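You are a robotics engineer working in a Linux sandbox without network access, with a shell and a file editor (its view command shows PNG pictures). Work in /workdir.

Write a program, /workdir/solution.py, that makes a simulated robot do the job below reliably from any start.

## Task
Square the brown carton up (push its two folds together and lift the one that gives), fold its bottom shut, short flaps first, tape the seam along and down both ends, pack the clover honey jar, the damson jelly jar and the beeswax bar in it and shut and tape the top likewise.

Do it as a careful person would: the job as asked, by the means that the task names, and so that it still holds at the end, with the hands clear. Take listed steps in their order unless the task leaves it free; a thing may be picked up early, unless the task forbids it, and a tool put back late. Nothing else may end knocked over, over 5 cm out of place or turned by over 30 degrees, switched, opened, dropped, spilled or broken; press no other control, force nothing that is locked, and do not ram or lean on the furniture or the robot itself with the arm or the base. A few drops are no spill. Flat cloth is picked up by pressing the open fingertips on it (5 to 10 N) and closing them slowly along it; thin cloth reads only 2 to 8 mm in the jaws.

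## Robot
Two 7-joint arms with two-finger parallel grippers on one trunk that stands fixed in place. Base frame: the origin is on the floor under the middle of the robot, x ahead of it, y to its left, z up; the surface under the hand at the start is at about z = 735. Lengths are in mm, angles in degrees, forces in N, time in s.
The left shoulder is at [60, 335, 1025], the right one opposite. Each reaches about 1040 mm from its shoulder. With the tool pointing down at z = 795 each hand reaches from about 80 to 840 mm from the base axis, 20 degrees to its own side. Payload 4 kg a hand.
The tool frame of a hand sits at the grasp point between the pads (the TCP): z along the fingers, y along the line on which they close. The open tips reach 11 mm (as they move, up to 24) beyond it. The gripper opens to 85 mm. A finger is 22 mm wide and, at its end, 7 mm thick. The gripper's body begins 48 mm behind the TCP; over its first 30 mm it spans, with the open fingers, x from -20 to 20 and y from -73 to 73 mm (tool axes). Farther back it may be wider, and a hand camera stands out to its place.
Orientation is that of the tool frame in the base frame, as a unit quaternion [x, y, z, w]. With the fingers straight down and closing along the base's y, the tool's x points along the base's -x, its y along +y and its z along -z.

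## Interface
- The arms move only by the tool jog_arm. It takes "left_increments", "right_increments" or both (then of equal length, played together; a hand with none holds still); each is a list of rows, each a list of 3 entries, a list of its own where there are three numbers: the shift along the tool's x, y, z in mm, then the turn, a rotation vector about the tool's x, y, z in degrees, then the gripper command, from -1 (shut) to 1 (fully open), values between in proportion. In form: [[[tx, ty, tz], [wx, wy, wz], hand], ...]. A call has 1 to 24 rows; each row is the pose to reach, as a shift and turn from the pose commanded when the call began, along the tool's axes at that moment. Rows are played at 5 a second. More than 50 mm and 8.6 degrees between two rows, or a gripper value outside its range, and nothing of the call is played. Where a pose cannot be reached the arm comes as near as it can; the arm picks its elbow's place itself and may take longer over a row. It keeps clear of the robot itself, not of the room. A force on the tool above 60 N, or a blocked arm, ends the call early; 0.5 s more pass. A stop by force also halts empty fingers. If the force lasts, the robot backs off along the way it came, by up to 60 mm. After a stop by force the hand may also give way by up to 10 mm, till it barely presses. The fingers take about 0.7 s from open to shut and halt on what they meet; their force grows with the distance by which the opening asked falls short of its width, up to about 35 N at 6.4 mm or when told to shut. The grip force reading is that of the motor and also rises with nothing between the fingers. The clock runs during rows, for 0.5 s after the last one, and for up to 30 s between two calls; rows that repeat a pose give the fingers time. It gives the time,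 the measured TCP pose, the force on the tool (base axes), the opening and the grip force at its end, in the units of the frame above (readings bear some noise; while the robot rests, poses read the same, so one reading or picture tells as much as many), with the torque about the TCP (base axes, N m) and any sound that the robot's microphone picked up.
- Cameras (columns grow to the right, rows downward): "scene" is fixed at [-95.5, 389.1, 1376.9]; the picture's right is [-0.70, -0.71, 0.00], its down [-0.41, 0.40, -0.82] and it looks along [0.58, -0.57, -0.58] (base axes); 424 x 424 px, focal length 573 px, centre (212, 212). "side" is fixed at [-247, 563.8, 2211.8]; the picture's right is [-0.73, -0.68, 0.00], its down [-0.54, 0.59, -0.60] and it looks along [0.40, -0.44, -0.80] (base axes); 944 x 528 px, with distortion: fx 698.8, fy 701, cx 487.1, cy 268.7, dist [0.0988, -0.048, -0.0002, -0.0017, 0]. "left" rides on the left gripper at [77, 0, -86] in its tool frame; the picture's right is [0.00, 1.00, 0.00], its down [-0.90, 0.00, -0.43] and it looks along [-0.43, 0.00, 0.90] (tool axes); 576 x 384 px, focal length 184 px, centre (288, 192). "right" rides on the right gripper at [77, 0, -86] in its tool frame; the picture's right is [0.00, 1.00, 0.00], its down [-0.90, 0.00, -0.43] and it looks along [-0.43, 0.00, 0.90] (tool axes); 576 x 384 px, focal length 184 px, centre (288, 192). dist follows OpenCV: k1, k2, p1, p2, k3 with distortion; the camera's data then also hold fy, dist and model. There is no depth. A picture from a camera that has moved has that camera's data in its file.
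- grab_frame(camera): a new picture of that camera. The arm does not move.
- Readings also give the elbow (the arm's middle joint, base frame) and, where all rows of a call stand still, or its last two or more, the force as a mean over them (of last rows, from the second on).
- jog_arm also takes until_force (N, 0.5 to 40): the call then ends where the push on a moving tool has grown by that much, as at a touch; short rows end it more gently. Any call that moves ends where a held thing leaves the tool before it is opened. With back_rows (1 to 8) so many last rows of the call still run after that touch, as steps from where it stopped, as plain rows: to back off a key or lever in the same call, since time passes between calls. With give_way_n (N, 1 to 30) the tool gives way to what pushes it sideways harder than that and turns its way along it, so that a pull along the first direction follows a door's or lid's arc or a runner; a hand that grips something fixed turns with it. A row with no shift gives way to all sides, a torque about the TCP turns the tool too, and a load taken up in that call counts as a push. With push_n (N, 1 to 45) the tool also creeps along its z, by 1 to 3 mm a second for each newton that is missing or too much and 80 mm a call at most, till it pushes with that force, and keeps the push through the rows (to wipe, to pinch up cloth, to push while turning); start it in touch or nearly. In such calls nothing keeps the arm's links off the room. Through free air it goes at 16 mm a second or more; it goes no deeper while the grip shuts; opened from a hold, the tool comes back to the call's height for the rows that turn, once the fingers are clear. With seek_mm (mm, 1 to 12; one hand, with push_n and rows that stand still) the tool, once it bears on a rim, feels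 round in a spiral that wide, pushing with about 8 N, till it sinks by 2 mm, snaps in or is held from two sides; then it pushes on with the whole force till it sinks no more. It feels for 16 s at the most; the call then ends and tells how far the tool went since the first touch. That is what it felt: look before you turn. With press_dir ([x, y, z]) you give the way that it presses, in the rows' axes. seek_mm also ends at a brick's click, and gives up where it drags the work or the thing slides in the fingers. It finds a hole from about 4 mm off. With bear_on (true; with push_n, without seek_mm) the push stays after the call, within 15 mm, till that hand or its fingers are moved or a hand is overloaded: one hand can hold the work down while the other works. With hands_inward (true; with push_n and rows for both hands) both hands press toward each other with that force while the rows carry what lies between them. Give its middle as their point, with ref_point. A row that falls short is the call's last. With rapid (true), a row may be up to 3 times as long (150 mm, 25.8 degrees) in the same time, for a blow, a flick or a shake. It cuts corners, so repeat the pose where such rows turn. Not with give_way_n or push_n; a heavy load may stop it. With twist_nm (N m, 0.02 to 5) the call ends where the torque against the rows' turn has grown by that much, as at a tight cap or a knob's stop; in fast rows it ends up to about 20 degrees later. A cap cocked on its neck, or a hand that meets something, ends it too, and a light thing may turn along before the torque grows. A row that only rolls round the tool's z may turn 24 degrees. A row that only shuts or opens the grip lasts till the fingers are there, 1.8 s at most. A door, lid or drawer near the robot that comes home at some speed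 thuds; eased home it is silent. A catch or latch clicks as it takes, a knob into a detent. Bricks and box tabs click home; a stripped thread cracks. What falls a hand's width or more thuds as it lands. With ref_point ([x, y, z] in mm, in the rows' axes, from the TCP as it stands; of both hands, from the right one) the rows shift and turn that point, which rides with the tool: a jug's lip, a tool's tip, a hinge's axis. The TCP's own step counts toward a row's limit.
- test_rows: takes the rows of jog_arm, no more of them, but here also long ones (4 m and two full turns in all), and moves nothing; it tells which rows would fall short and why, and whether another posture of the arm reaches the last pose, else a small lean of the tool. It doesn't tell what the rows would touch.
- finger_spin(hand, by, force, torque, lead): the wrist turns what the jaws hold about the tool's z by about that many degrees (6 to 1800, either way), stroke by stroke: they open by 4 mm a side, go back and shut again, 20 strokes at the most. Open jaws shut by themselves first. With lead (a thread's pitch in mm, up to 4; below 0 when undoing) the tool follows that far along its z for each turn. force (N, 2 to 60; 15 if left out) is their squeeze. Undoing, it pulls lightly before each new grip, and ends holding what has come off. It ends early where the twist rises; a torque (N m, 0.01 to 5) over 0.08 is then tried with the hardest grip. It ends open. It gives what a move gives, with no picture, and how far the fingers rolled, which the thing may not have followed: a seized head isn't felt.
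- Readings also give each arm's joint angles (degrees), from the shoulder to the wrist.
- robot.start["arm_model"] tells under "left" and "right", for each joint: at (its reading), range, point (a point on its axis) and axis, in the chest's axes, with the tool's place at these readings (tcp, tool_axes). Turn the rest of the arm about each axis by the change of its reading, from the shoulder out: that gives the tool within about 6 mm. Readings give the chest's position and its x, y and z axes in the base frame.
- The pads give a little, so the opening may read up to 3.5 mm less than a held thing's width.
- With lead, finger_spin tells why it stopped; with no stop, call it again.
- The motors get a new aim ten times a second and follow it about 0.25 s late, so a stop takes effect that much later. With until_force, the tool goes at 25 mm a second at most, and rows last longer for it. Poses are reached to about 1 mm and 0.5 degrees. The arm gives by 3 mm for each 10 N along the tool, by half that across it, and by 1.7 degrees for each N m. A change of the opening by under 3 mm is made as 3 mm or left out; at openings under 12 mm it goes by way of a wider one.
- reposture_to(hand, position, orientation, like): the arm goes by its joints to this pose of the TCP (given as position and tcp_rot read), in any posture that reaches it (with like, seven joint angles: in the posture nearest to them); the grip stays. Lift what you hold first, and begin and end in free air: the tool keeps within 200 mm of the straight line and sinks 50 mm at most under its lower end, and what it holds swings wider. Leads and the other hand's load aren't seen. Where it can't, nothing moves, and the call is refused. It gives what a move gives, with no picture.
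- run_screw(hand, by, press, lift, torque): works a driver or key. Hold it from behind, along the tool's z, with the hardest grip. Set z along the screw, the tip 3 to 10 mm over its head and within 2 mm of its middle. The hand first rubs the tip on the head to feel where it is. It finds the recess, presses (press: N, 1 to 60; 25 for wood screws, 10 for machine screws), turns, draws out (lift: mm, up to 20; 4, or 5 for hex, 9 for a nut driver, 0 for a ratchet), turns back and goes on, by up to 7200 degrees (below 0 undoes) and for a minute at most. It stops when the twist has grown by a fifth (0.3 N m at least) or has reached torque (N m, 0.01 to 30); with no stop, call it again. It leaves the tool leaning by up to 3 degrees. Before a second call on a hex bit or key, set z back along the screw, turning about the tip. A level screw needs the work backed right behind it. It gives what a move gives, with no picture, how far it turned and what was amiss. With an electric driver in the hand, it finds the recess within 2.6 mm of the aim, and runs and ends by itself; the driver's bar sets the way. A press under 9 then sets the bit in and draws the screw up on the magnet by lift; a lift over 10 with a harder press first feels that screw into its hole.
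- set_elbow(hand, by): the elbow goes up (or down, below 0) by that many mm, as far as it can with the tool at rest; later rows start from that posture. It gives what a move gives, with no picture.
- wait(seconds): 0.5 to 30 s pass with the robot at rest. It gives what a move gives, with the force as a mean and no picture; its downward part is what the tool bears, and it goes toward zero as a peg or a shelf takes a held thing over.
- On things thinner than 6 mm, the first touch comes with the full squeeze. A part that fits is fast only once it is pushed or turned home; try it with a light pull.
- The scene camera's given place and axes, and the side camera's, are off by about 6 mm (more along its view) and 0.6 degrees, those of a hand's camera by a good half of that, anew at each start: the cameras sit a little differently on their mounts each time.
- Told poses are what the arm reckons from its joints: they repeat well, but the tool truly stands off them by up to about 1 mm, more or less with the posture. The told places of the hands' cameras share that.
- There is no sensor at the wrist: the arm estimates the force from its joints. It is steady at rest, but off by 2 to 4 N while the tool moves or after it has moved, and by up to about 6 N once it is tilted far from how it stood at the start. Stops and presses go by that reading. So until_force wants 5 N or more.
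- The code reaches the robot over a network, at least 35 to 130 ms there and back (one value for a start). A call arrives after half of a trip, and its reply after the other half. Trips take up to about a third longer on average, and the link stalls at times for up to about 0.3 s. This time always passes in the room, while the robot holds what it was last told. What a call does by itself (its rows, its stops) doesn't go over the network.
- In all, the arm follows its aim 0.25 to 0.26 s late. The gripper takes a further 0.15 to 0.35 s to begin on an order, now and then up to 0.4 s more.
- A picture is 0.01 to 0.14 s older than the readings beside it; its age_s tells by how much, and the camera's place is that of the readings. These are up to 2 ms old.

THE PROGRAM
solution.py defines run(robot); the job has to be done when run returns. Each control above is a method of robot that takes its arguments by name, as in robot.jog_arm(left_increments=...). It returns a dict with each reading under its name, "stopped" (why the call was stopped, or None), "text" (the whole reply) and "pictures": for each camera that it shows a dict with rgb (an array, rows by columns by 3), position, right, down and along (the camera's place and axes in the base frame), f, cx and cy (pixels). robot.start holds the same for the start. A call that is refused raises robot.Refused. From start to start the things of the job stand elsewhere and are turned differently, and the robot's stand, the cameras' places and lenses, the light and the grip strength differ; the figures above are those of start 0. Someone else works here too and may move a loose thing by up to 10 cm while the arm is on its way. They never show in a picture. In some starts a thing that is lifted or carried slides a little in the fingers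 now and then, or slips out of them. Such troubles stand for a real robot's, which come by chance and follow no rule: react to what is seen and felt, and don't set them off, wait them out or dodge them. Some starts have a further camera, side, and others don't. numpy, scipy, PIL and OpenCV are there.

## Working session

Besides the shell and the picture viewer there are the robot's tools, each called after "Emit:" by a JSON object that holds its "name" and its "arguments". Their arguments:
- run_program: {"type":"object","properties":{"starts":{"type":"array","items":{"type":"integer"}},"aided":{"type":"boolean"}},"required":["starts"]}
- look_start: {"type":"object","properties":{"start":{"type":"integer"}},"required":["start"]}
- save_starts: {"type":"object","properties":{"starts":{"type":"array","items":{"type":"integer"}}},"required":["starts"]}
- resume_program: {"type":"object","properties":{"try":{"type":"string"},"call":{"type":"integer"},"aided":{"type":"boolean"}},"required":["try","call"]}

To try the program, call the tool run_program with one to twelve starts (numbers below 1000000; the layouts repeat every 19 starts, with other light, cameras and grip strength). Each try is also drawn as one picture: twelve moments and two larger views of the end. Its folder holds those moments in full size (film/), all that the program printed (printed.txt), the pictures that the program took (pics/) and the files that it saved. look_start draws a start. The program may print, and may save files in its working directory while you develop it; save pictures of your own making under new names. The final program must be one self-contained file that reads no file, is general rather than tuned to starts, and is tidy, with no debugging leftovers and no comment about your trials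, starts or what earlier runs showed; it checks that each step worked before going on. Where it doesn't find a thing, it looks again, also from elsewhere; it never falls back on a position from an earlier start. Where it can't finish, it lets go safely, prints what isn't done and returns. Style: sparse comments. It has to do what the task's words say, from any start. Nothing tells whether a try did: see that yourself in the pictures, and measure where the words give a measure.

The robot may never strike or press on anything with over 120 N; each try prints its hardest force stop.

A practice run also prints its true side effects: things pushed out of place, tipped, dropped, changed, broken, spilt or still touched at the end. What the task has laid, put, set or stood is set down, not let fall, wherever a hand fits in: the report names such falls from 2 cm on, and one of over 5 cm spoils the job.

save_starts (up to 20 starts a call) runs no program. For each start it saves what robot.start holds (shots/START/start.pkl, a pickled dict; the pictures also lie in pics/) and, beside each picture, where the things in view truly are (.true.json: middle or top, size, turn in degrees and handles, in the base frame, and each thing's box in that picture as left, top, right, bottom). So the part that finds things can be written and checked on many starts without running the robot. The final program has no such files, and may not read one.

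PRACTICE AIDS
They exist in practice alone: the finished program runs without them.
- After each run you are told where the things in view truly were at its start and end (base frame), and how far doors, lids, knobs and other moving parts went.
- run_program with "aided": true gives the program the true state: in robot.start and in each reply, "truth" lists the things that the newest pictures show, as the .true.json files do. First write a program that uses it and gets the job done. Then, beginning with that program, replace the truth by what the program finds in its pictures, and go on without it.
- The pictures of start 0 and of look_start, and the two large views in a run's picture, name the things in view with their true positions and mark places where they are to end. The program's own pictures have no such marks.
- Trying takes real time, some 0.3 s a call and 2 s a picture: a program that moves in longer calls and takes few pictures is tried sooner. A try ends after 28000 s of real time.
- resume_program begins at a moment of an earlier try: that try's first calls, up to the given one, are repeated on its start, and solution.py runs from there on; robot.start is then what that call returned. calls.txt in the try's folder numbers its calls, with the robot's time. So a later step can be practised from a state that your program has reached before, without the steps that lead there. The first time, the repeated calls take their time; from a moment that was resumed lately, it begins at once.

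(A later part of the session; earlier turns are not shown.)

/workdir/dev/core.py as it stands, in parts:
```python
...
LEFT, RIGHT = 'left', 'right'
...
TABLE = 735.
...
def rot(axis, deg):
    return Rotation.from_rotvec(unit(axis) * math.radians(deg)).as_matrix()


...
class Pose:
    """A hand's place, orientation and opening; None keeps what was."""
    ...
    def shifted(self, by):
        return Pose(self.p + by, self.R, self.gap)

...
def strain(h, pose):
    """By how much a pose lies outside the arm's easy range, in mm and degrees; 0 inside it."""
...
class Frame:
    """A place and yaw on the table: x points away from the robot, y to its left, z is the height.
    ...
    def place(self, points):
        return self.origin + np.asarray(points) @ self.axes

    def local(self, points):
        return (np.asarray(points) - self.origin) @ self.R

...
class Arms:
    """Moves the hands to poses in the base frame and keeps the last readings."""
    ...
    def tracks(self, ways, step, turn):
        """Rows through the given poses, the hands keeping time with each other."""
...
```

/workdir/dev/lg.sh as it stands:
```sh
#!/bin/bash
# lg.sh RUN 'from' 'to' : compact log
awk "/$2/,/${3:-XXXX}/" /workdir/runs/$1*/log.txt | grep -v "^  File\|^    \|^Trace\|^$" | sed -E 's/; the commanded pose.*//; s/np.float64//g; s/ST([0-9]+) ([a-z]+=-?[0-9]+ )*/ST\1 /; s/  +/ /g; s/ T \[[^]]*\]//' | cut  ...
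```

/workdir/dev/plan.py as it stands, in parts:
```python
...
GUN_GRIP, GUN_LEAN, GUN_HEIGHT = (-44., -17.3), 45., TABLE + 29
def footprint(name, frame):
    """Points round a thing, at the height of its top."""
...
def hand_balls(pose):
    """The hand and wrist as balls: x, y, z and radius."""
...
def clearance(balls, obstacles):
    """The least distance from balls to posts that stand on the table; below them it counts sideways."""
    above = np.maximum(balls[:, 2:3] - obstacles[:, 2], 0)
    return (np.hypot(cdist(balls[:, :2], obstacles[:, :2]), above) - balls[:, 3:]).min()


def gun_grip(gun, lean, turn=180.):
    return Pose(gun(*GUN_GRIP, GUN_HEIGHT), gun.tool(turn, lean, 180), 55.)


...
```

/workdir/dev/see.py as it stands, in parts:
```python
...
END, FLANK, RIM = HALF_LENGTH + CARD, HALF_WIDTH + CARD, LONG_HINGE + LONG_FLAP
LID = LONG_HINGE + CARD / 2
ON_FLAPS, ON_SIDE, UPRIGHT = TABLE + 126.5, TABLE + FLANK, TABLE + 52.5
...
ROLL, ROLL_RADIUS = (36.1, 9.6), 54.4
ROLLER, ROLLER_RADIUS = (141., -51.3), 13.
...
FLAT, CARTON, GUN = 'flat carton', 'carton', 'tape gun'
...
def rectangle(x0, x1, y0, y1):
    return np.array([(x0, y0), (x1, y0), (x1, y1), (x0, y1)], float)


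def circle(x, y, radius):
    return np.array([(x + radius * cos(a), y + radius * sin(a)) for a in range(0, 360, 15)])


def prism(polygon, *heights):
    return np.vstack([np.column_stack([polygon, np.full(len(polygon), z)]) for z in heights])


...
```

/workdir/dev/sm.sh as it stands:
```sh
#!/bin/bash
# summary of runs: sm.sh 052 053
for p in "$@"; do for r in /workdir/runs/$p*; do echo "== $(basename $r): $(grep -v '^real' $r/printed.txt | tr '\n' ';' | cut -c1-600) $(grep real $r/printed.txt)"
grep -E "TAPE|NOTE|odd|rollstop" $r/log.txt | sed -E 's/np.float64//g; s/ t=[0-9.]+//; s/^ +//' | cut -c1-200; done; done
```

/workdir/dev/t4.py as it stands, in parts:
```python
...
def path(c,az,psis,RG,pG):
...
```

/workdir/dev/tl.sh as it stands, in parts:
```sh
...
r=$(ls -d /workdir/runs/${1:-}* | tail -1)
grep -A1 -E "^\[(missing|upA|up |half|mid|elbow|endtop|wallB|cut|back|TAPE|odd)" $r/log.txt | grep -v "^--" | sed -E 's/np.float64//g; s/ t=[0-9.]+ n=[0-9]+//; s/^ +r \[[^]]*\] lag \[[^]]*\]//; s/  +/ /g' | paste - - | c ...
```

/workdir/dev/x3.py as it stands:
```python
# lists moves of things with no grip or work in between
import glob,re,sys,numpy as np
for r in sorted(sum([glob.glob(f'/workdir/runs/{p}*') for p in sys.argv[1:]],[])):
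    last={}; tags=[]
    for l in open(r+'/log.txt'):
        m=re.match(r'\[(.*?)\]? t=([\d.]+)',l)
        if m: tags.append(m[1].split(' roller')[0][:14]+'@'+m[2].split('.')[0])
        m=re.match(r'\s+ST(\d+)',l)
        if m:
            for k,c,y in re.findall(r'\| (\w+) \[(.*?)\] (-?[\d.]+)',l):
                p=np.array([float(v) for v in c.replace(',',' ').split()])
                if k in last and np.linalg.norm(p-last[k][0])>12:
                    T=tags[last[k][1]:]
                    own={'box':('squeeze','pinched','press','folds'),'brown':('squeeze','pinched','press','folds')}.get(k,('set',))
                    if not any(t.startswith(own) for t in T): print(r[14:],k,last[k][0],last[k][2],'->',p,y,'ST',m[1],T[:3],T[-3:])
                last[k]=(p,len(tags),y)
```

```bash
cd /workdir/dev; ./sm.sh 058 | cut -c1-220; ./lg.sh 058_start28 'STEP open' 'find carton' 230
```

```text
== 058_start27: Trouble at "tape the top": stopped in row 11 (right hand): the held thing left the tool; the commanded pose is now the measured one;Done.; real 1625
[TAPE [(1.0), (1.0), (1.0)]] n=215
[rollstop stopped in row 10 (right hand): the held thing left the tool; the commanded pose is now the measured one] n=238
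[TAPE [(1.0), (1.0), (1.0)]] n=454
== 058_start28: Trouble at "open the carton": the carton does not stand;Trouble at "open the carton": the flat carton was not found;Trouble at "open the carton": the left hand is out of reach;Not done: open the carton, s
NOTE ['right hand out of reach, approached as far as the arm can: row 10 (row 10: joint 6, 7 at its end (1 is at the shoulder); short by 2.0 mm and 3.0 degrees)']
[odd] n=3
NOTE ['right hand out of reach, approached as far as the arm can: row 1 (row 1: joint 6, 7 at its end (1 is at the shoulder); short by 18.0 mm and 0.0 degrees)']
[rollstop stopped in row 15 (left hand): the held thing left the tool; the commanded pose is now the measured one] n=143
NOTE ['left hand out of reach, approached as far as the arm can: row 7 (row 7: the arm would meet the other arm; short by 18.0 mm and 4.0 degrees)']
NOTE ['right hand out of reach, approached as far as the arm can: row 6 (row 6: joint 6, 7 at its end (1 is at the shoulder); short by 19.0 mm and 0.0 degrees)']
== 058_start29: Done.; real 1590
[TAPE [(1.0), (1.0), (1.0)]] n=216
[TAPE [(1.0), (1.0), (1.0)]] n=422
== 058_start30: Trouble at "tape the bottom": stopped in row 9 (right hand): the held thing left the tool; the commanded pose is now the measured one;Trouble at "tape the top": stopped in row 6 (right hand): the held thi
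[TAPE [(1.0), (1.0), (1.0)]] n=242
[TAPE [(1.0), (1.0), (1.0)]] n=485
== 058_start31: Done.; real 1519
NOTE ['left hand out of reach, approached as far as the arm can: row 7 (row 7: joint 6, 7 at its end (1 is at the shoulder); short by 17.0 mm and 5.0 degrees)']
[odd] n=2
NOTE ['left hand out of reach, approached as far as the arm can: row 1 (row 1: joint 6, 7 at its end (1 is at the shoulder); short by 29.0 mm and 0.0 degrees)']
[TAPE [(1.0), (1.0), (1.0)]] n=197
[rollstop stopped in row 4 (right hand): the held thing left the tool; the commanded pose is now the measured one] n=220
[TAPE [(1.0), (1.0), (1.0)]] n=407
== 058_start32: Done.; real 1614
[TAPE [(1.0), (1.0), (1.0)]] n=234
[rollstop stopped in row 3 (right hand): the held thing left the tool; the commanded pose is now the measured one] n=258
[TAPE [(1.0), (1.0), (1.0)]] n=443
== 058_start33: Trouble at "tape the bottom": stopped in row 17 (right hand): the held thing left the tool; the commanded pose is now the measured one;Trouble at "tape the bottom": the tape gun was not found;Trouble at "
== 058_start34: Trouble at "pack the beeswax bar": stopped in row 5 (left hand): the held thing left the tool; the commanded pose is now the measured one;Trouble at "pack the beeswax bar": stopped in row 4 (left hand): t
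[TAPE [(1.0), (1.0), (1.0)]] n=232
[odd] n=469
[TAPE [(1.0), (1.0), (1.0)]] n=486
== 058_start35: Done.; real 1559
NOTE ['right hand out of reach, approached as far as the arm can: row 10 (row 10: joint 6, 7 at its end (1 is at the shoulder); short by 2.0 mm and 3.0 degrees)']
[odd] n=3
NOTE ['right hand out of reach, approached as far as the arm can: row 1 (row 1: joint 6, 7 at its end (1 is at the shoulder); short by 18.0 mm and 0.0 degrees)']
[TAPE [(1.0), (1.0), (1.0)]] n=238
[rollstop stopped in row 4 (right hand): the held thing left the tool; the commanded pose is now the measured one] n=264
[TAPE [(1.0), (1.0), (1.0)]] n=454
== 058_start36: Done.; real 1575
[TAPE [(1.0), (1.0), (1.0)]] n=194
[rollstop stopped in row 6 (left hand): the held thing left the tool; the commanded pose is now the measured one] n=219
[TAPE [(1.0), (1.0), (1.0)]] n=403
== 058_start37: Done.; real 1581
[TAPE [(1.0), (1.0), (1.0)]] n=215
[TAPE [(1.0), (1.0), (1.0)]] n=421
== 058_start38: Done.; real 1635
[TAPE [(1.0), (1.0), (1.0)]] n=233
[rollstop stopped in row 3 (right hand): the held thing left the tool; the commanded pose is now the measured one] n=257
[TAPE [(1.0), (1.0), (1.0)]] n=442
[STEP open the carton #2] t=191.9 n=107
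 ST21 | brown [388, -250, 737] -56 0 | clover [540, 234, 768] 118 0 | damson [460, 134, 768] 57 0 | beeswax [620, 115, 747] -162 0 | red [463, -620, 764] 5 0
 find clover honey jar 541.8 235.6 -0.5 sk 0.0 fits 1.00 seen 1.00
 find damson jelly jar 459.3 135.3 -3.8 sk 0.0 fits 0.92 seen 1.00
 find beeswax bar 621.3 115.1 17.6 sk 0.0 fits 1.00 seen 1.00
 ST22 | brown [388, -250, 737] -56 0 | clover [540, 234, 768] 118 0 | damson [460, 134, 768] 57 0 | beeswax [620, 115, 747] -162 0 | red [463, -620, 764] 5 0
 find flat carton 429.6 -312.4 34.2 sk 0.0 fits 1.00 seen 1.00
[press] t=207.4 n=116
 l [ 373.7 -230. 769.4] lag [ 0. -0.5 4.2] F [-0.1 1.2 8.3] 0.0 42 60 -38 76 47 47 63
 r [ 486.1 -395.3 771.1] lag [0.6 0. 5.9] F [-1.3 -1.1 12. ] 0.0 -53 73 -76 99 63 72 167
[parked] t=218.7 n=120
 l [ 469.9 130.1 1065.3] lag [-0.1 0.1 0.3] F [0.7 0.4 0.7] 85.2 1 25 -39 77 15 84 51
 r [ 469.7 -470.2 1064.2] lag [-0.3 -0.2 -0.8] F [ 0.7 0.5 -0.6] 85.2 -59 31 -67 81 28 87 83
 ST23 | brown [438, -206, 737] -86 0 | clover [540, 234, 768] 118 0 | damson [460, 134, 768] 57 0 | beeswax [620, 115, 747] -162 0
 find flat carton 441.4 -281.3 3.5 sk 0.0 fits 1.00 seen 1.00
[folds {'left': (195.29117298649703), 'right': (-184.37511373029642)} {'left': (735.8633139026695), 'right': (742.4803993787873)}] t=242.2 n=131
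 l [430.2 -82.3 759.9] lag [0. 0. 0.] F [-0.3 1. 1.6] 0.0 19 58 -45 91 47 43 96
 r [ 452.5 -469.3 766.3] lag [0. 0. 0.] F [-0.2 -0.2 -0.5] 0.0 -65 69 -73 106 64 64 152
[a8] t=248.5 n=133
 l [430.7 -82.2 760. ] lag [1.1 7.2 0.4] F [-1. 13. 7.4] 0.0 20 58 -45 90 47 43 95
 r [ 453.2 -466.2 781.4] lag [ 0.9 -7.1 -0.4] F [ 0.8 -10. -1. ] 0.0 -66 68 -74 106 62 65 153
[a86] t=257.4 n=137
 l [429. -72.3 755.9] lag [0.4 0.3 0.2] F [0.2 1.8 1.5] 0.0 5 58 -34 114 60 -11 95
 r [ 443.9 -328.2 911.5] lag [-0.3 -0.9 0.9] F [-0.6 -1.2 0.3] 0.0 -56 52 -86 108 46 69 140
[slid] t=264.7 n=139
 l [415.8 -69.6 795.3] lag [-0.4 0.4 -0.1] F [0.4 2.1 0.3] 0.0 17 84 -23 135 29 -101 113
 r [ 433.2 -350.4 860.3] lag [-0.2 -1.4 0.9] F [0. 0.4 3.3] 0.0 -97 110 -83 116 36 46 151
[opened] t=267.9 n=141
 l [423.2 -80.2 821.5] lag [-0.3 0.4 0.2] F [0. 2.6 2.6] 85.7 17 79 -26 136 25 -98 112
 r [ 438.6 -338.4 822.3] lag [-0.7 -0.9 1. ] F [-0.6 -0.2 3.2] 85.2 -97 114 -79 114 40 44 154
[squeeze] t=269.6 n=142
 l [424.2 -82.3 820.2] lag [ 0.3 5.3 -1.1] F [-1. 11.3 3.2] 86.4 17 79 -26 135 25 -98 112
 r [ 439.6 -337.3 822.3] lag [ 0.7 -6.8 1. ] F [ 2.3 -9.3 -0.1] 85.7 -97 114 -79 115 40 44 154
[rollstop stopped in row 15 (left hand): the held thing left the tool
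 l [430.6 -80.5 897.3] lag [0. 0. 0.] F [-0.1 0.5 1.3] 85.2 -8 53 -52 129 15 -32 72
 r [ 446.7 -334.9 911. ] lag [0. 0. 0.] F [-0.1 2.7 -0.1] 85.2 -82 79 -81 109 18 50 113
[rolled] t=276.3 n=144
 l [440.3 -82.6 871.2] lag [-0.1 0.8 0.1] F [0.9 1. 0.5] 85.2 -18 72 -68 106 9 15 56
 r [ 453.9 -326.2 887.7] lag [0.7 0.2 0.6] F [-1.8 3.2 0.9] 85.2 -62 72 -66 89 7 74 86
[parked] t=289.4 n=150
 l [ 470.4 129.8 1064.8] lag [ 0.4 -0.2 -0.2] F [ 1.7 -1.2 1.4] 85.2 9 22 -26 77 10 83 56
 r [ 469.7 -469.9 1064.2] lag [-0.3 0.1 -0.8] F [ 0.4 2.8 -1.1] 85.2 -54 26 -56 81 21 84 89
 ST24 | brown [412, -108, 737] -69 0 | clover [540, 234, 768] 118 0 | damson [460, 134, 768] 57 0 | beeswax [620, 115, 747] -162 0
 find carton None
```

```bash
cd /workdir/runs; for r in 05[2-8]*; do awk -v r=$r '/STEP/{s=$2" "$3} /rollstop/{print r, s, $4,$5,$6,$7}' $r/log.txt; done; ls -d 05[2-8]* | wc -l; cd ../dev; ./lg.sh 058_start33 'STEP tape the b' 'XXXX' 200 | tail -42 | cut -c1-170; ls ../runs/058_start28 ../runs/058_start33 | tr '\n' ' ' | cut -c1-2500
```

```text
054_start0 turn the row 5 (left hand):
054_start0 turn the row 3 (right hand):
054_start12 turn the row 4 (right hand):
054_start2 turn the row 14 (right hand):
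055_start1 turn the row 6 (left hand):
055_start3 turn the row 3 (right hand):
055_start8 turn the row 7 (right hand):
057_start16 turn the row 3 (right hand):
057_start20 turn the row 2 (right hand):
057_start3 turn the row 3 (right hand):
058_start27 turn the row 10 (right hand):
058_start28 open the row 15 (left hand):
058_start31 turn the row 4 (right hand):
058_start32 turn the row 3 (right hand):
058_start35 turn the row 4 (right hand):
058_start36 turn the row 6 (left hand):
058_start38 turn the row 3 (right hand):
42
 ST35 | box [ 445.5 -201. 861. ] 27.5 | brown [376, -234, 861] -63 90 | clover [436, 174, 768] -170 0 | damson [560, 115, 768] -87 0 | beeswax [399, 296, 747] 137 0 | red
 ST36 | box [ 445.5 -201. 861. ] 27.5 | brown [376, -234, 861] -63 90 | clover [436, 174, 768] -170 0 | damson [560, 115, 768] -87 0 | beeswax [399, 296, 747] 137 0 | red
 ST37 | box [ 445.5 -201. 861. ] 27.5 | brown [376, -234, 861] -63 90 | clover [436, 174, 768] -170 0 | damson [560, 115, 768] -87 0 | beeswax [399, 296, 747] 137 0 | red
 ST38 | box [ 445.5 -201. 861. ] 27.5 | brown [376, -234, 861] -63 90 | clover [436, 174, 768] -170 0 | damson [560, 115, 768] -87 0 | beeswax [399, 296, 747] 137 0 | red
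 find tape gun None
 find tape gun None
[trouble] t=426.2 n=205
 l [ 523.4 129.5 1065.1] lag [ 0.4 -0.5 0.1] F [ 0.2 1.3 -0.9] 85.2 20 27 -5 67 2 85 -25
 r [ 523.5 -379.8 1065.4] lag [0.5 0.2 0.4] F [-0.8 1. 0.7] 85.2 -26 25 -31 75 13 84 -5
 ST39 | box [ 445.5 -201. 861. ] 27.5 | brown [376, -234, 861] -63 90 | clover [436, 174, 768] -170 0 | damson [560, 115, 768] -87 0 | beeswax [399, 296, 747] 137 0 | red
<run_path>.Trouble: the tape gun was not found
[parked] t=430.8 n=207
 l [ 470. 129.7 1065.5] lag [ 0. -0.3 0.5] F [ 0.3 1.2 -0.3] 85.2 9 22 -25 77 9 82 56
 r [ 470.4 -470.7 1065.1] lag [ 0.4 -0.7 0.1] F [-0.3 1.2 0.9] 85.2 -53 25 -52 81 19 83 91
 ST40 | box [ 445.5 -201. 861. ] 27.5 | brown [376, -234, 861] -63 90 | clover [436, 174, 768] -170 0 | damson [560, 115, 768] -87 0 | beeswax [399, 296, 747] 137 0 | red
 find beeswax bar 400.6 295.8 -45.0 sk -0.0 fits 1.00 seen 1.00
 find clover honey jar 437.6 174.5 -3.2 sk -0.0 fits 0.88 seen 1.00
 find damson jelly jar 561.0 115.1 0.8 sk -0.0 fits 0.96 seen 1.00
 ST41 | box [ 445.5 -201. 861. ] 27.5 | brown [376, -234, 861] -63 90 | clover [436, 174, 768] -170 0 | damson [560, 115, 768] -87 0 | beeswax [399, 296, 747] 137 0
 find tape gun None
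[parked] t=438.8 n=213
 l [ 470.1 129.7 1065.5] lag [ 0.1 -0.3 0.5] F [-0.2 0.7 -1.7] 85.2 10 22 -25 77 9 82 56
 r [ 470.6 -470.3 1065.2] lag [ 0.6 -0.3 0.2] F [-1. 0.1 -0.1] 85.2 -53 25 -53 81 20 84 90
 ST42 | box [ 445.5 -201. 861. ] 27.5 | brown [376, -234, 861] -63 90 | clover [436, 174, 768] -170 0 | damson [560, 115, 768] -87 0 | beeswax [399, 296, 747] 137 0
 ST43 | box [ 445.5 -201. 861. ] 27.5 | brown [376, -234, 861] -63 90 | clover [436, 174, 768] -170 0 | damson [560, 115, 768] -87 0 | beeswax [399, 296, 747] 137 0
 ST44 | box [ 445.5 -201. 861. ] 27.5 | brown [376, -234, 861] -63 90 | clover [436, 174, 768] -170 0 | damson [560, 115, 768] -87 0 | beeswax [399, 296, 747] 137 0 | red
 ST45 | box [ 445.5 -201. 861. ] 27.5 | brown [376, -234, 861] -63 90 | clover [436, 174, 768] -170 0 | damson [560, 115, 768] -87 0 | beeswax [399, 296, 747] 137 0 | red
 ST46 | box [ 445.5 -201. 861. ] 27.5 | brown [376, -234, 861] -63 90 | clover [436, 174, 768] -170 0 | damson [560, 115, 768] -87 0 | beeswax [399, 296, 747] 137 0 | red
 ST47 | box [ 445.5 -201. 861. ] 27.5 | brown [376, -234, 861] -63 90 | clover [436, 174, 768] -170 0 | damson [560, 115, 768] -87 0 | beeswax [399, 296, 747] 137 0 | red
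 find tape gun None
 find tape gun None
[trouble] t=454.9 n=228
 l [ 522.9 129.6 1065. ] lag [-0.1 -0.4 0. ] F [1. 0.9 0.6] 85.2 21 27 -5 67 2 86 -25
 r [ 522.8 -380.3 1064.7] lag [-0.2 -0.3 -0.3] F [-0.7 0.1 0.6] 85.2 -25 24 -30 75 12 84 -4
 ST48 | box [ 445.5 -201. 861. ] 27.5 | brown [376, -234, 861] -63 90 | clover [436, 174, 768] -170 0 | damson [560, 115, 768] -87 0 | beeswax [399, 296, 747] 137 0 | red
<run_path>.Trouble: the tape gun was not found
[parked] t=459.4 n=230
 l [ 469.8 129.6 1065.4] lag [-0.2 -0.4 0.4] F [-0.7 1.1 -1.1] 85.2 10 22 -24 77 9 82 56
 r [ 470.4 -470.5 1064.8] lag [ 0.4 -0.5 -0.2] F [-0.4 0.3 1.3] 85.2 -52 24 -50 82 18 83 92
[parked] t=460.2 n=231
 l [ 470.5 129.6 1065.3] lag [ 0.5 -0.4 0.3] F [-0.2 1. -0.6] 85.2 10 22 -24 77 9 82 56
 r [ 470.4 -470.5 1064.9] lag [ 0.4 -0.5 -0.1] F [-0.4 0.2 1.2] 85.2 -52 24 -50 81 19 83 92
../runs/058_start28: calls.txt d001_left.pkl d001_left.png d002_right.pkl d002_right.png d003_left.pkl d003_left.png d004_right.pkl d004_right.png d005_left.pkl d005_left.png d006_right.pkl d006_right.png d007_left.pkl d007_left.png d008_left.pkl d008_left.png d009_left.pkl d009_left.png d010_left.pkl d010_left.png d011_left.pkl d011_left.png d012_left.pkl d012_left.png d013_left.pkl d013_left.png d014_left.pkl d014_left.png d015_left.pkl d015_left.png d016_left.pkl d016_left.png d017_right.pkl d017_right.png d018_right.pkl d018_right.png d019_right.pkl d019_right.png d020_right.pkl d020_right.png d021_left.pkl d021_left.png d022_right.pkl d022_right.png d023_right.pkl d023_right.png d024_right.pkl d024_right.png d025_right.pkl d025_right.png d026_right.pkl d026_right.png d027_trouble.png d028_left.pkl d028_left.png d029_right.pkl d029_right.png d030_right.pkl d030_right.png d031_right.pkl d031_right.png d032_right.pkl d032_right.png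 d033_left.pkl d033_left.png d034_right.pkl d034_right.png d035_left.pkl d035_left.png d036_right.pkl d036_right.png d037_left.pkl d037_left.png d038_right.pkl d038_right.png d039_trouble.png d040_left.pkl d040_left.png d041_right.pkl d041_right.png d042_right.pkl d042_right.png d043_right.pkl d043_right.png d044_right.pkl d044_right.png d045_left.pkl d045_left.png d046_right.pkl d046_right.png d047_left.pkl d047_left.png d048_right.pkl d048_right.png d049_left.pkl d049_left.png d050_right.pkl d050_right.png d051_right.pkl d051_right.png d052_left.pkl d052_left.png d053_right.pkl d053_right.png d054_left.pkl d054_left.png d055_right.pkl d055_right.png d056_left.pkl d056_left.png d057_right.pkl d057_right.png d058_trouble.png d059_right.pkl d059_right.png d060_right.pkl d060_right.png d061_right.pkl d061_right.png d062_right.pkl d062_right.png film film.png log.txt pics printed.txt solution.py step01.pkl step02.pkl  ../runs/058_start33: calls.txt d001_left.pkl d001_left.png d002_right.pkl d002_right.png d003_left.pkl d003_left.png d004_right.pkl d004_right.png d005_left.pkl d005_left.png d006_right.pkl d006_right.png d007_left.pkl d007_left.png d008_left.pkl d008_left.png d009_left.pkl d009_left.png d010_left.pkl d010_left.png d011_left.pkl d011_left.png d012_left.pkl d012_left.png d013_left.pkl d013_left.png d014_right.pkl d014_right.png d015_left.pkl d015_left.png d016_right.pkl d016_right.png d017_right.pkl d017_right.png d018_right.pkl d018_right.png d019_right.pkl d019_right.png d020_left.pkl d020_left.png d021_right.pkl d0
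```

View /workdir/runs/058_start33/film.png

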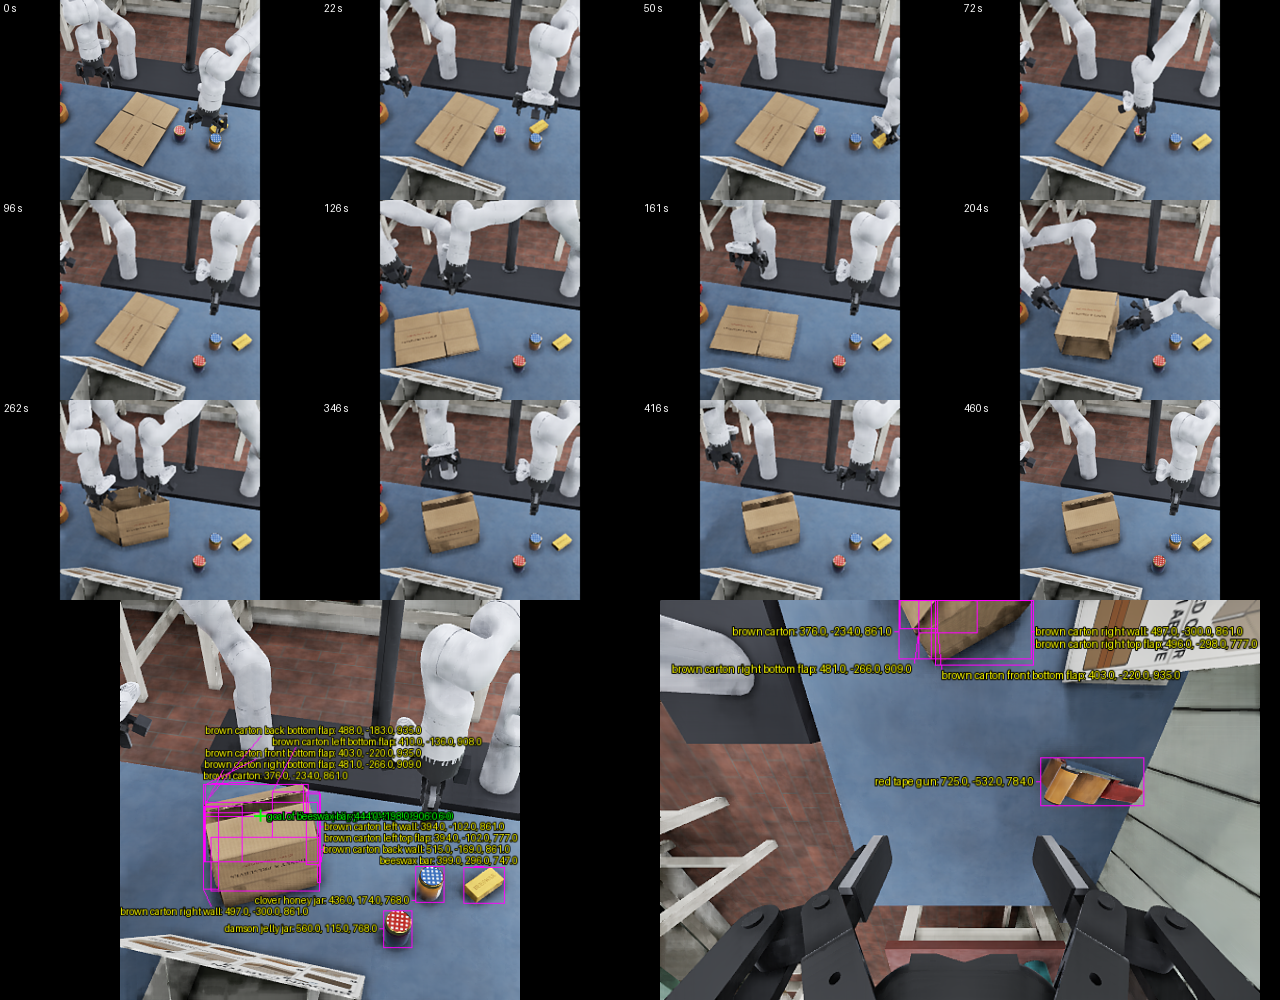

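```bash
cd /workdir/runs; for r in 055_start18 057_start18 057_start26 058_start27 058_start30 058_start33 058_start34 054_start0 057_start16; do echo "=== $r"; grep -n -B7 -A3 "^\[trouble" $r/log.txt | grep -v "^--" | sed -E 's/; the commanded pose.*//; s/np.float64//g; s/ST([0-9]+) ([a-z]+=-?[0-9]+ )*/ST\1 /; s/  +/ /g; s/ T \[[^]]*\]//' | grep -E "^[0-9]+[-:](\[| ST| r| l)" | sed -E 's/\| (clover|damson|brown) [^|]*//g; s/lag \[[^]]*\] //; s/\] ([0-9.]+) -?[0-9]+ .*$/] \1/' | cut -c1-150 | tail -n 16 | awk '!/ST[0-9]+ /||/red|bees/' | head -14; done 2>/dev/null | head -110
```

```text
=== 055_start18
153- r [ 336.8 -10.8 1139.1] F [-14.4 -3.4 1. ] 22.4
154-[elbow roller [ 0.6 174.9 44.4]] t=412.1 n=182
155- r [ 337.6 -12.1 1139.4] F [-14.5 -2.2 1.7] 22.4
156-[back roller [ -0.3 -190.7 80.2]] t=417.5 n=183
157- r [ 555.3 -437.8 1169.9] F [ 2.4 -0.3 -3.6] 22.4
158:[trouble] t=419.9 n=184 thud
159- l [ 383.8 41.1 1133.7] F [-0.1 0.2 -1.8] 0.0
160- r [ 537.3 -496.1 1127.9] F [ 2. -0.4 0.7] 0.0
161- ST24 | box [ 414.5 -140.5 861. ] 32.2 | beeswax [619, 115, 747] 172
208- ST35 | box [ 414.5 -140.5 861. ] 32.2 | beeswax [619, 115, 747] 172
210- ST36 | box [ 414.5 -140.5 861. ] 32.2 | beeswax [619, 115, 747] 172 0
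212- ST37 | box [ 414.5 -140.5 861. ] 32.2 | beeswax [619, 115, 747] 172 0
215:[trouble] t=505.3 n=238
216- l [330.4 -8.3 908.1] F [-1.7 -0.4 -2.6] 60.4
=== 057_start18
326- ST58 | box [ 446.5 -205.5 787. ] 23.5 | beeswax [445, -207, 754] 114
328- ST59 | box [ 446.5 -205.5 787. ] 23.5 | beeswax [445, -207, 754] 114
329-[again tape gun 1.2 0.88 0.79] t=767.0 n=370
330- r [ 467.9 -656.6 864.1] F [ 2.1 -1.7 2.5] 84.8
331-[gripped] t=776.8 n=373
332- r [ 468.5 -655.9 763.9] F [ 4.1 -2. 2.1] 22.4
333:[trouble] t=779.4 n=375
334- l [ 469.8 130. 1065. ] F [ 0.3 0.7 -1.3] 85.2
335- r [ 468.5 -655.2 891.7] F [ 2.5 -3.3 1.2] 0.0
336- ST60 | box [ 446.5 -205.5 787. ] 23.5 | beeswax [445, -207, 754] 114
=== 057_start26
221- r [ 351. -10.3 1022.8] F [-0.5 5.4 -4.1] 22.6
222-[up roller [ 0.8 170.3 40. ]] t=483.7 n=232
223- r [ 352.1 -9.5 1135.6] F [ 1.2 -2.1 -7.3] 22.6
224-[elbow roller [ 0.9 170.2 40.1]] t=486.3 n=233
225- r [ 352.3 -9.6 1135.7] F [ 1.8 -1. -5.3] 22.6
226-[back roller [ -0.2 -190.4 80. ]] t=490.8 n=234
227- r [ 554.3 -437.7 1169.5] F [ 1.9 -1.7 -4.9] 21.8
228:[trouble] t=492.3 n=235 thud
229- l [ 534.8 -45.5 1083.4] F [ 0.8 1.6 -1.3] 0.0
230- r [ 533.9 -462.8 1151.3] F [ 3.9 -2.4 -0.4] 0.0
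231- ST36 | beeswax [341, 215, 747] 84
=== 058_start27
364- r [360.4 -9.2 947.6] F [-5.4 6.7 -4.5] 22.4
365-[up roller [ 0.1 169.9 40.3]] t=867.6 n=404
366- r [ 359.5 -5.4 1062.1] F [-2. -1.7 -4.1] 22.0
367-[elbow roller [ -0.1 170.2 40. ]] t=869.6 n=405
368- r [ 359.7 -5.5 1061.9] F [-2.9 -0.4 -2.9] 22.0
369-[back roller [ 0.1 -190.7 79.3]] t=874.2 n=406
370- r [ 541.7 -442.5 1095.6] F [-2.6 1.4 -2.7] 22.0
371:[trouble] t=882.9 n=408 thud
372- l [ 541. -50.3 1009.7] F [1.5 0.3 0. ] 0.0
373- r [ 506.5 -624.1 1026.9] F [-0.5 1.6 1.4] 0.0
374- ST57 | box [ 443.5 -208. 787. ] 22.9 | beeswax [443, -206, 754] 113
=== 058_start30
191-[back roller [ -0.4 -190.9 79.8]] t=423.3 n=193
192- r [ 554.1 -435.9 1170. ] F [-1.2 1. -4.3] 22.1
193:[trouble] t=431.1 n=195 thud
194- l [ 532.1 -43.6 1083.8] F [-0.7 0.8 -0.2] 0.0
195- r [ 465.3 -607.1 1039.9] F [-2. 1. -0.5] 0.0
196- ST29 | box [ 445.5 -206. 861. ] 26.8 | beeswax [649, 0, 747] 41
375- ST63 | box [ 445. -205.5 787. ] 23.7 | beeswax [444, -205, 754] -66 0 | red [501, -620, 764] 5 0
377- ST64 | box [ 445. -205.5 787. ] 23.7 | beeswax [444, -205, 754] -66 0 | red [501, -620, 764] 5 0
378-[again tape gun 1.1 0.91 0.80] t=828.0 n=399
379- r [ 459.8 -639.9 864.5] F [-0.9 -0.8 -0.9] 84.9
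380-[gripped] t=837.5 n=402
381- r [ 460.2 -639.9 764.2] F [-0.4 -0.2 -0.4] 22.1
382:[trouble] t=840.4 n=404
383- l [ 470.1 130. 1064.7] F [-0.4 0. -1.1] 84.9
=== 058_start33
210- ST36 | box [ 445.5 -201. 861. ] 27.5 | beeswax [399, 296, 747] 137
211- ST37 | box [ 445.5 -201. 861. ] 27.5 | beeswax [399, 296, 747] 137
212- ST38 | box [ 445.5 -201. 861. ] 27.5 | beeswax [399, 296, 747] 137
215:[trouble] t=426.2 n=205
216- l [ 523.4 129.5 1065.1] F [ 0.2 1.3 -0.9] 85.2
217- r [ 523.5 -379.8 1065.4] F [-0.8 1. 0.7] 85.2
218- ST39 | box [ 445.5 -201. 861. ] 27.5 | beeswax [399, 296, 747] 137
249- ST43 | box [ 445.5 -201. 861. ] 27.5 | beeswax [399, 296, 747] 137 0
250- ST44 | box [ 445.5 -201. 861. ] 27.5 | beeswax [399, 296, 747] 137
251- ST45 | box [ 445.5 -201. 861. ] 27.5 | beeswax [399, 296, 747] 137
252- ST46 | box [ 445.5 -201. 861. ] 27.5 | beeswax [399, 296, 747] 137
253- ST47 | box [ 445.5 -201. 861. ] 27.5 | beeswax [399, 296, 747] 137
256:[trouble] t=454.9 n=228
257- l [ 522.9 129.6 1065. ] F [1. 0.9 0.6] 85.2
=== 058_start34
311-[gripped] t=689.8 n=335
312- l [400.7 355.9 763.1] F [ 0.3 -0.5 0. ] 42.0
313:[trouble] t=694.9 n=338 thud
314- l [380.4 251. 987.6] F [-0.8 0.8 -0.3] 35.6
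315- r [ 470.4 -469.1 1065.3] F [ 0.7 -0.2 1.4] 85.2
316- ST53 | box [ 444.5 -205.5 787. ] 23.5 | beeswax [390, 286, 747] -32 0 | red [460, -619, 764] 25 0
342- ST55 | beeswax [390, 286, 747] -32 0 | red [460, -619, 764] 25 0
344- ST56 | box [ 444.5 -205.5 787. ] 23.5 | beeswax [390, 286, 747] -32 0 | red [460, -619, 764] 25 0
345-[again beeswax bar 2.4 1.00 1.00] t=712.0 n=354
346- l [390.1 287. 862.9] F [-0.3 -0.3 -1.1] 85.2
347-[gripped] t=720.9 n=357
348- l [389.5 287.3 763. ] F [-1.3 -1.2 0. ] 42.0
349:[trouble] t=723.5 n=359
350- l [420.1 295.3 782.4] F [ 0.1 0.1 -0.6] 33.2
=== 054_start0
271- ST47 | box [ 436.5 -210. 787. ] 22.9 | beeswax [659, 30, 747] 131
272-[again beeswax bar 2.4 0.99 1.00] t=705.7 n=328
273- l [657.8 28.2 863.9] F [-0.5 -0.5 0.9] 84.9
274-[gripped] t=714.9 n=331
275- l [657.5 28.2 763.4] F [0.9 1.5 0.7] 42.1
276- ST48 | box [ 436.5 -210. 787. ] 22.9 | beeswax [658, 29, 747] 131
277:[trouble] t=721.5 n=336 thud
278- l [540.2 82.8 988.1] F [0.1 1.1 0. ] 36.3
279- r [ 470.2 -470.3 1064.3] F [ 0.6 -1. -1. ] 85.1
280- ST49 | box [ 436.5 -210. 787. ] 22.9 | beeswax [575, 68, 747] 130
=== 057_start16
325- l [540.3 234.2 763. ] F [-4.2 0. 1.5] 42.0
326:[trouble] t=712.6 n=352 thud
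327- l [539.9 235. 987.9] F [-1.3 1. -1. ] 36.4
```

```bash
cd /workdir/runs; for r in 058_start33 058_start30 058_start27 057_start26 057_start18 055_start18; do echo "== $r"; grep -A2 -B4 "^\[trouble" $r/log.txt | grep -E "^\[|^   r" | sed -E 's/lag \[[^]]*\] //; s/ T \[[^]]*\]//; s/  +/ /g' | cut -c1-100 | head -9; grep -o "red \[[^|]*" $r/log.txt | uniq | tr '\n' ';'; echo; done; tail -3 058_start33/calls.txt | cut -c1-200; sed -n '176,182p' 058_start33/calls.txt | cut -c1-200
```

```text
== 058_start33
[straddle] t=379.3 n=175
[back roller [ 0.6 -189.7 80. ]] t=393.7 n=180 thud
 r [ 563.3 -428.9 1169.9] F [ 0.1 0.5 -0.3] 0.0 -73 64 -123 86 55 76 174
[trouble] t=393.7 n=180
 r [ 563.3 -428.9 1169.9] F [ 0.1 0.5 -0.3] 0.0 -73 64 -123 86 55 76 174
[trouble] t=426.2 n=205
 r [ 523.5 -379.8 1065.4] F [-0.8 1. 0.7] 85.2 -26 25 -31 75 13 84 -5
[trouble] t=454.9 n=228
 r [ 522.8 -380.3 1064.7] F [-0.7 0.1 0.6] 85.2 -25 24 -30 75 12 84 -4
red [387, -609, 764] 11 0;red [725, -532, 784] 163 90;
== 058_start30
[elbow roller [ 0.5 170.2 40.5]] t=418.7 n=192
 r [ 349.6 -8.7 1136.4] F [-0.2 0.7 -4.8] 22.1 17 38 -103 106 80 112 95
[back roller [ -0.4 -190.9 79.8]] t=423.3 n=193
 r [ 554.1 -435.9 1170. ] F [-1.2 1. -4.3] 22.1 -61 76 -145 88 76 98 161
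[trouble] t=431.1 n=195 thud
 r [ 465.3 -607.1 1039.9] F [-2. 1. -0.5] 0.0 -94 83 -129 108 78 80 9
[again tape gun 1.1 0.91 0.80] t=828.0 n=399
 r [ 459.8 -639.9 864.5] F [-0.9 -0.8 -0.9] 84.9 -96 48 -51 118 -40 8 107
[gripped] t=837.5 n=402
red [494, -613, 764] 5 0;red [550, -693, 767] -39 4;red [550, -695, 764] -40 0;red [501, -620, 764] 5 0;red [500, -630, 764] 4 0;red [501, -629, 764] 4 0;red [550, -692, 764] -40 0;
== 058_start27
[elbow roller [ -0.1 170.2 40. ]] t=869.6 n=405
 r [ 359.7 -5.5 1061.9] F [-2.9 -0.4 -2.9] 22.0 22 38 -88 113 80 103 85
[back roller [ 0.1 -190.7 79.3]] t=874.2 n=406
 r [ 541.7 -442.5 1095.6] F [-2.6 1.4 -2.7] 22.0 -63 86 -144 101 82 97 154
[trouble] t=882.9 n=408 thud
 r [ 506.5 -624.1 1026.9] F [-0.5 1.6 1.4] 0.0 -85 90 -133 104 88 88 -0
red [568, -547, 764] 5 0;red [540, -620, 764] 5 0;red [545, -619, 764] 5 0;red [530, -631, 764] -51 0;red [541, -620, 764] 5 0;red [568, -546, 764] 5 0;
== 057_start26
[elbow roller [ 0.9 170.2 40.1]] t=486.3 n=233
 r [ 352.3 -9.6 1135.7] F [ 1.8 -1. -5.3] 22.6 17 38 -103 106 80 112 95
[back roller [ -0.2 -190.4 80. ]] t=490.8 n=234
 r [ 554.3 -437.7 1169.5] F [ 1.9 -1.7 -4.9] 21.8 -61 76 -145 87 76 98 161
[trouble] t=492.3 n=235 thud
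 r [ 533.9 -462.8 1151.3] F [ 3.9 -2.4 -0.4] 0.0 -66 77 -144 92 75 96 137
red [444, -513, 764] 5 0;red [441, -621, 764] 5 0;red [616, -559, 779] 90 2;red [650, -559, 764] 87 0;red [444, -620, 764] 5 0;red [446, -621, 764] 5 0;red [445, -514, 764] 5 0;
== 057_start18
[again tape gun 1.2 0.88 0.79] t=767.0 n=370
 r [ 467.9 -656.6 864.1] F [ 2.1 -1.7 2.5] 84.8 -80 46 -26 101 -42 42 120
[gripped] t=776.8 n=373
 r [ 468.5 -655.9 763.9] F [ 4.1 -2. 2.1] 22.4 -82 59 -29 101 -43 31 130
[trouble] t=779.4 n=375
 r [ 468.5 -655.2 891.7] F [ 2.5 -3.3 1.2] 0.0 -80 42 -26 100 -41 45 116
red [492, -423, 764] 26 0;red [500, -620, 764] 25 0;red [500, -621, 764] 25 0;red [484, -653, 764] 25 0;red [485, -654, 764] 25 0;red [493, -424, 764] 27 0;
== 055_start18
[elbow roller [ 0.6 174.9 44.4]] t=412.1 n=182
 r [ 337.6 -12.1 1139.4] F [-14.5 -2.2 1.7] 22.4 16 36 -104 109 79 110 95
[back roller [ -0.3 -190.7 80.2]] t=417.5 n=183
 r [ 555.3 -437.8 1169.9] F [ 2.4 -0.3 -3.6] 22.4 -61 76 -145 87 76 98 162
[trouble] t=419.9 n=184 thud
 r [ 537.3 -496.1 1127.9] F [ 2. -0.4 0.7] 0.0 -70 80 -141 90 74 94 119
[trouble] t=505.3 n=238
 r [ 498.6 -273. 873.6] F [ 2.4 -2.5 1.9] 60.4 -42 72 -68 75 18 84 106
red [492, -423, 764] 26 0;red [525, -608, 764] 25 0;red [672, -488, 764] 82 1;red [672, -488, 764] 82 0;red [530, -616, 764] 25 0;red [492, -424, 764] 27 0;
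229 456.3 s grab_frame
230 459.4 s jog_arm
231 460.2 s jog_arm
176 383.7 s jog_arm
177 388.3 s jog_arm
178 389.3 s jog_arm
179 391.3 s jog_arm
180 393.7 s jog_arm
181 393.8 s grab_frame
182 398.5 s jog_arm
```

```bash
cd /workdir/dev; cat core.py see.py plan.py hands.py > /tmp/lib.py; grep -h "rollstop" ../runs/058_start28/log.txt | cut -c100-; grep -hE "^\[(squeeze|rolled)" ../runs/058_start29/log.txt | tr '\n' ' '; echo; python x3.py 058 2>&1 | tail -12 | cut -c1-160
cat > y1.py <<'E'
import sys; sys.path.insert(0,'/tmp')
from lib import *
np.set_printoptions(precision=0, suppress=True)
class R: start={}
a=Arms.__new__(Arms)
pts=np.vstack([prism(circle(*ROLL,55),-24,27),prism(circle(*ROLLER,14),-27,27),prism(rectangle(-153,-23,-28,-6),-14,14),prism(rectangle(100,150,-64,-15),-29,29)])
for height in (ON_FLAPS,UPRIGHT):
  for gx,gy,gyaw in ((440,-620,5),(540,-620,25),(560,-606,31),(400,-606,-4)):
    for wx in (411,457):
        g=Frame(gx,gy,gyaw); pose=gun_grip(g,GUN_LEAN); box=Frame(wx,-205,25); top=height+LID
        roller=(g(*ROLLER,GUN_HEIGHT)-pose.p)@pose.R; axes=pose.R.T@g.R
        loc=(g.place(pts+(0,0,GUN_HEIGHT))-pose.p)@pose.R
        def gun(y,z,pitch):
            R=box.R@rot(X,pitch)@np.column_stack([-Z,-Y,-X])@axes.T
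            return Pose(box(0,y,top+z)-R@roller,R,0.)
        a.aim={RIGHT:pose.shifted(Z*50)}
        tr=a.tracks({RIGHT:[gun(-190,TABLE+90-top,30)]},25,6)[RIGHT]
        zs=[];ds=[];xs=[];hb=[];st=[]
        for q in tr:
            P=q.p+loc@q.R.T; zs.append(P[:,2].min()-TABLE); xs.append(P[:,0].max()); ds.append(-END-box.local(P)[:,1].max())
            b=hand_balls(Pose(q.p,q.R,22)); hb.append(clearance(b,footprint(CARTON,box))); st.append(strain(RIGHT,q))
        print(height,gx,gyaw,wx,len(tr),'minz %.0f (%d) carton %.0f hand %.0f xmax %.0f strain %.0f'%(min(zs),np.argmin(zs),min(ds),min(hb),max(xs),max(st)), tr[-1].p, np.array(zs[::5]))
E
python y1.py
```

```text
e measured one] t=273.4 n=143
[squeeze] t=175.9 n=99 [rolled] t=181.3 n=100 [squeeze] t=484.4 n=225 [rolled] t=489.8 n=226 [squeeze] t=517.1 n=238 [rolled] t=524.0 n=240 
058_start27 red [ 545. -619.  764.] 5 -> [ 530. -631.  764.] -51 ST 57 ['again tape gun@777', 'gripped@787', 'straddle@797'] ['elbow@869', 'back@874', 'trouble@
058_start30 red [ 494. -613.  764.] 5 -> [ 550. -693.  767.] -39 ST 29 ['again tape gun@322', 'gripped@331', 'straddle@343'] ['elbow@418', 'back@423', 'trouble@
058_start33 red [ 387. -609.  764.] 11 -> [ 725. -532.  784.] 163 ST 30 ['again tape gun@357', 'gripped@367', 'straddle@379'] ['straddle@379', 'back@393', 'trou
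058_start34 beeswax [401. 355. 747.] -32 -> [390. 286. 747.] -32 ST 53 ['again beeswax @680', 'gripped@689', 'trouble@694'] ['again beeswax @680', 'gripped@689'
058_start34 beeswax [390. 286. 747.] -32 -> [402. 290. 747.] -32 ST 57 ['again beeswax @712', 'gripped@720', 'trouble@723'] ['again beeswax @712', 'gripped@720'
861.5 440 5 411 38 minz 53 (0) carton 33 hand 151 xmax 616 strain 0 [ 543. -488.  968.] [53. 55. 54. 55. 58. 63. 64. 63.]
861.5 440 5 457 38 minz 53 (0) carton 29 hand 151 xmax 629 strain 0 [ 589. -488.  968.] [53. 55. 54. 55. 58. 63. 64. 63.]
861.5 540 25 411 32 minz 55 (0) carton 44 hand 162 xmax 702 strain 0 [ 543. -488.  968.] [55. 56. 56. 57. 62. 66. 64.]
861.5 540 25 457 32 minz 55 (0) carton 40 hand 162 xmax 703 strain 0 [ 589. -488.  968.] [55. 56. 56. 57. 62. 66. 64.]
861.5 560 31 411 31 minz 55 (0) carton 44 hand 162 xmax 718 strain 0 [ 543. -488.  968.] [55. 57. 56. 57. 63. 65. 64.]
861.5 560 31 457 31 minz 55 (0) carton 40 hand 162 xmax 720 strain 0 [ 589. -488.  968.] [55. 57. 56. 57. 63. 65. 64.]
861.5 400 -4 411 41 minz 52 (0) carton 26 hand 139 xmax 590 strain 6 [ 543. -488.  968.] [52. 53. 53. 54. 56. 61. 65. 63. 64.]
861.5 400 -4 457 41 minz 52 (0) carton 21 hand 140 xmax 629 strain 5 [ 589. -488.  968.] [52. 53. 53. 54. 56. 61. 65. 63. 64.]
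787.5 440 5 411 38 minz 53 (0) carton 33 hand 151 xmax 616 strain 0 [ 543. -488.  968.] [53. 55. 54. 55. 58. 63. 64. 63.]
787.5 440 5 457 38 minz 53 (0) carton 29 hand 151 xmax 629 strain 0 [ 589. -488.  968.] [53. 55. 54. 55. 58. 63. 64. 63.]
787.5 540 25 411 32 minz 55 (0) carton 44 hand 162 xmax 702 strain 0 [ 543. -488.  968.] [55. 56. 56. 57. 62. 66. 64.]
787.5 540 25 457 32 minz 55 (0) carton 40 hand 162 xmax 703 strain 0 [ 589. -488.  968.] [55. 56. 56. 57. 62. 66. 64.]
787.5 560 31 411 31 minz 55 (0) carton 44 hand 162 xmax 718 strain 0 [ 543. -488.  968.] [55. 57. 56. 57. 63. 65. 64.]
787.5 560 31 457 31 minz 55 (0) carton 40 hand 162 xmax 720 strain 0 [ 589. -488.  968.] [55. 57. 56. 57. 63. 65. 64.]
787.5 400 -4 411 41 minz 52 (0) carton 26 hand 139 xmax 590 strain 6 [ 543. -488.  968.] [52. 53. 53. 54. 56. 61. 65. 63. 64.]
787.5 400 -4 457 41 minz 52 (0) carton 21 hand 140 xmax 629 strain 5 [ 589. -488.  968.] [52. 53. 53. 54. 56. 61. 65. 63. 64.]
```

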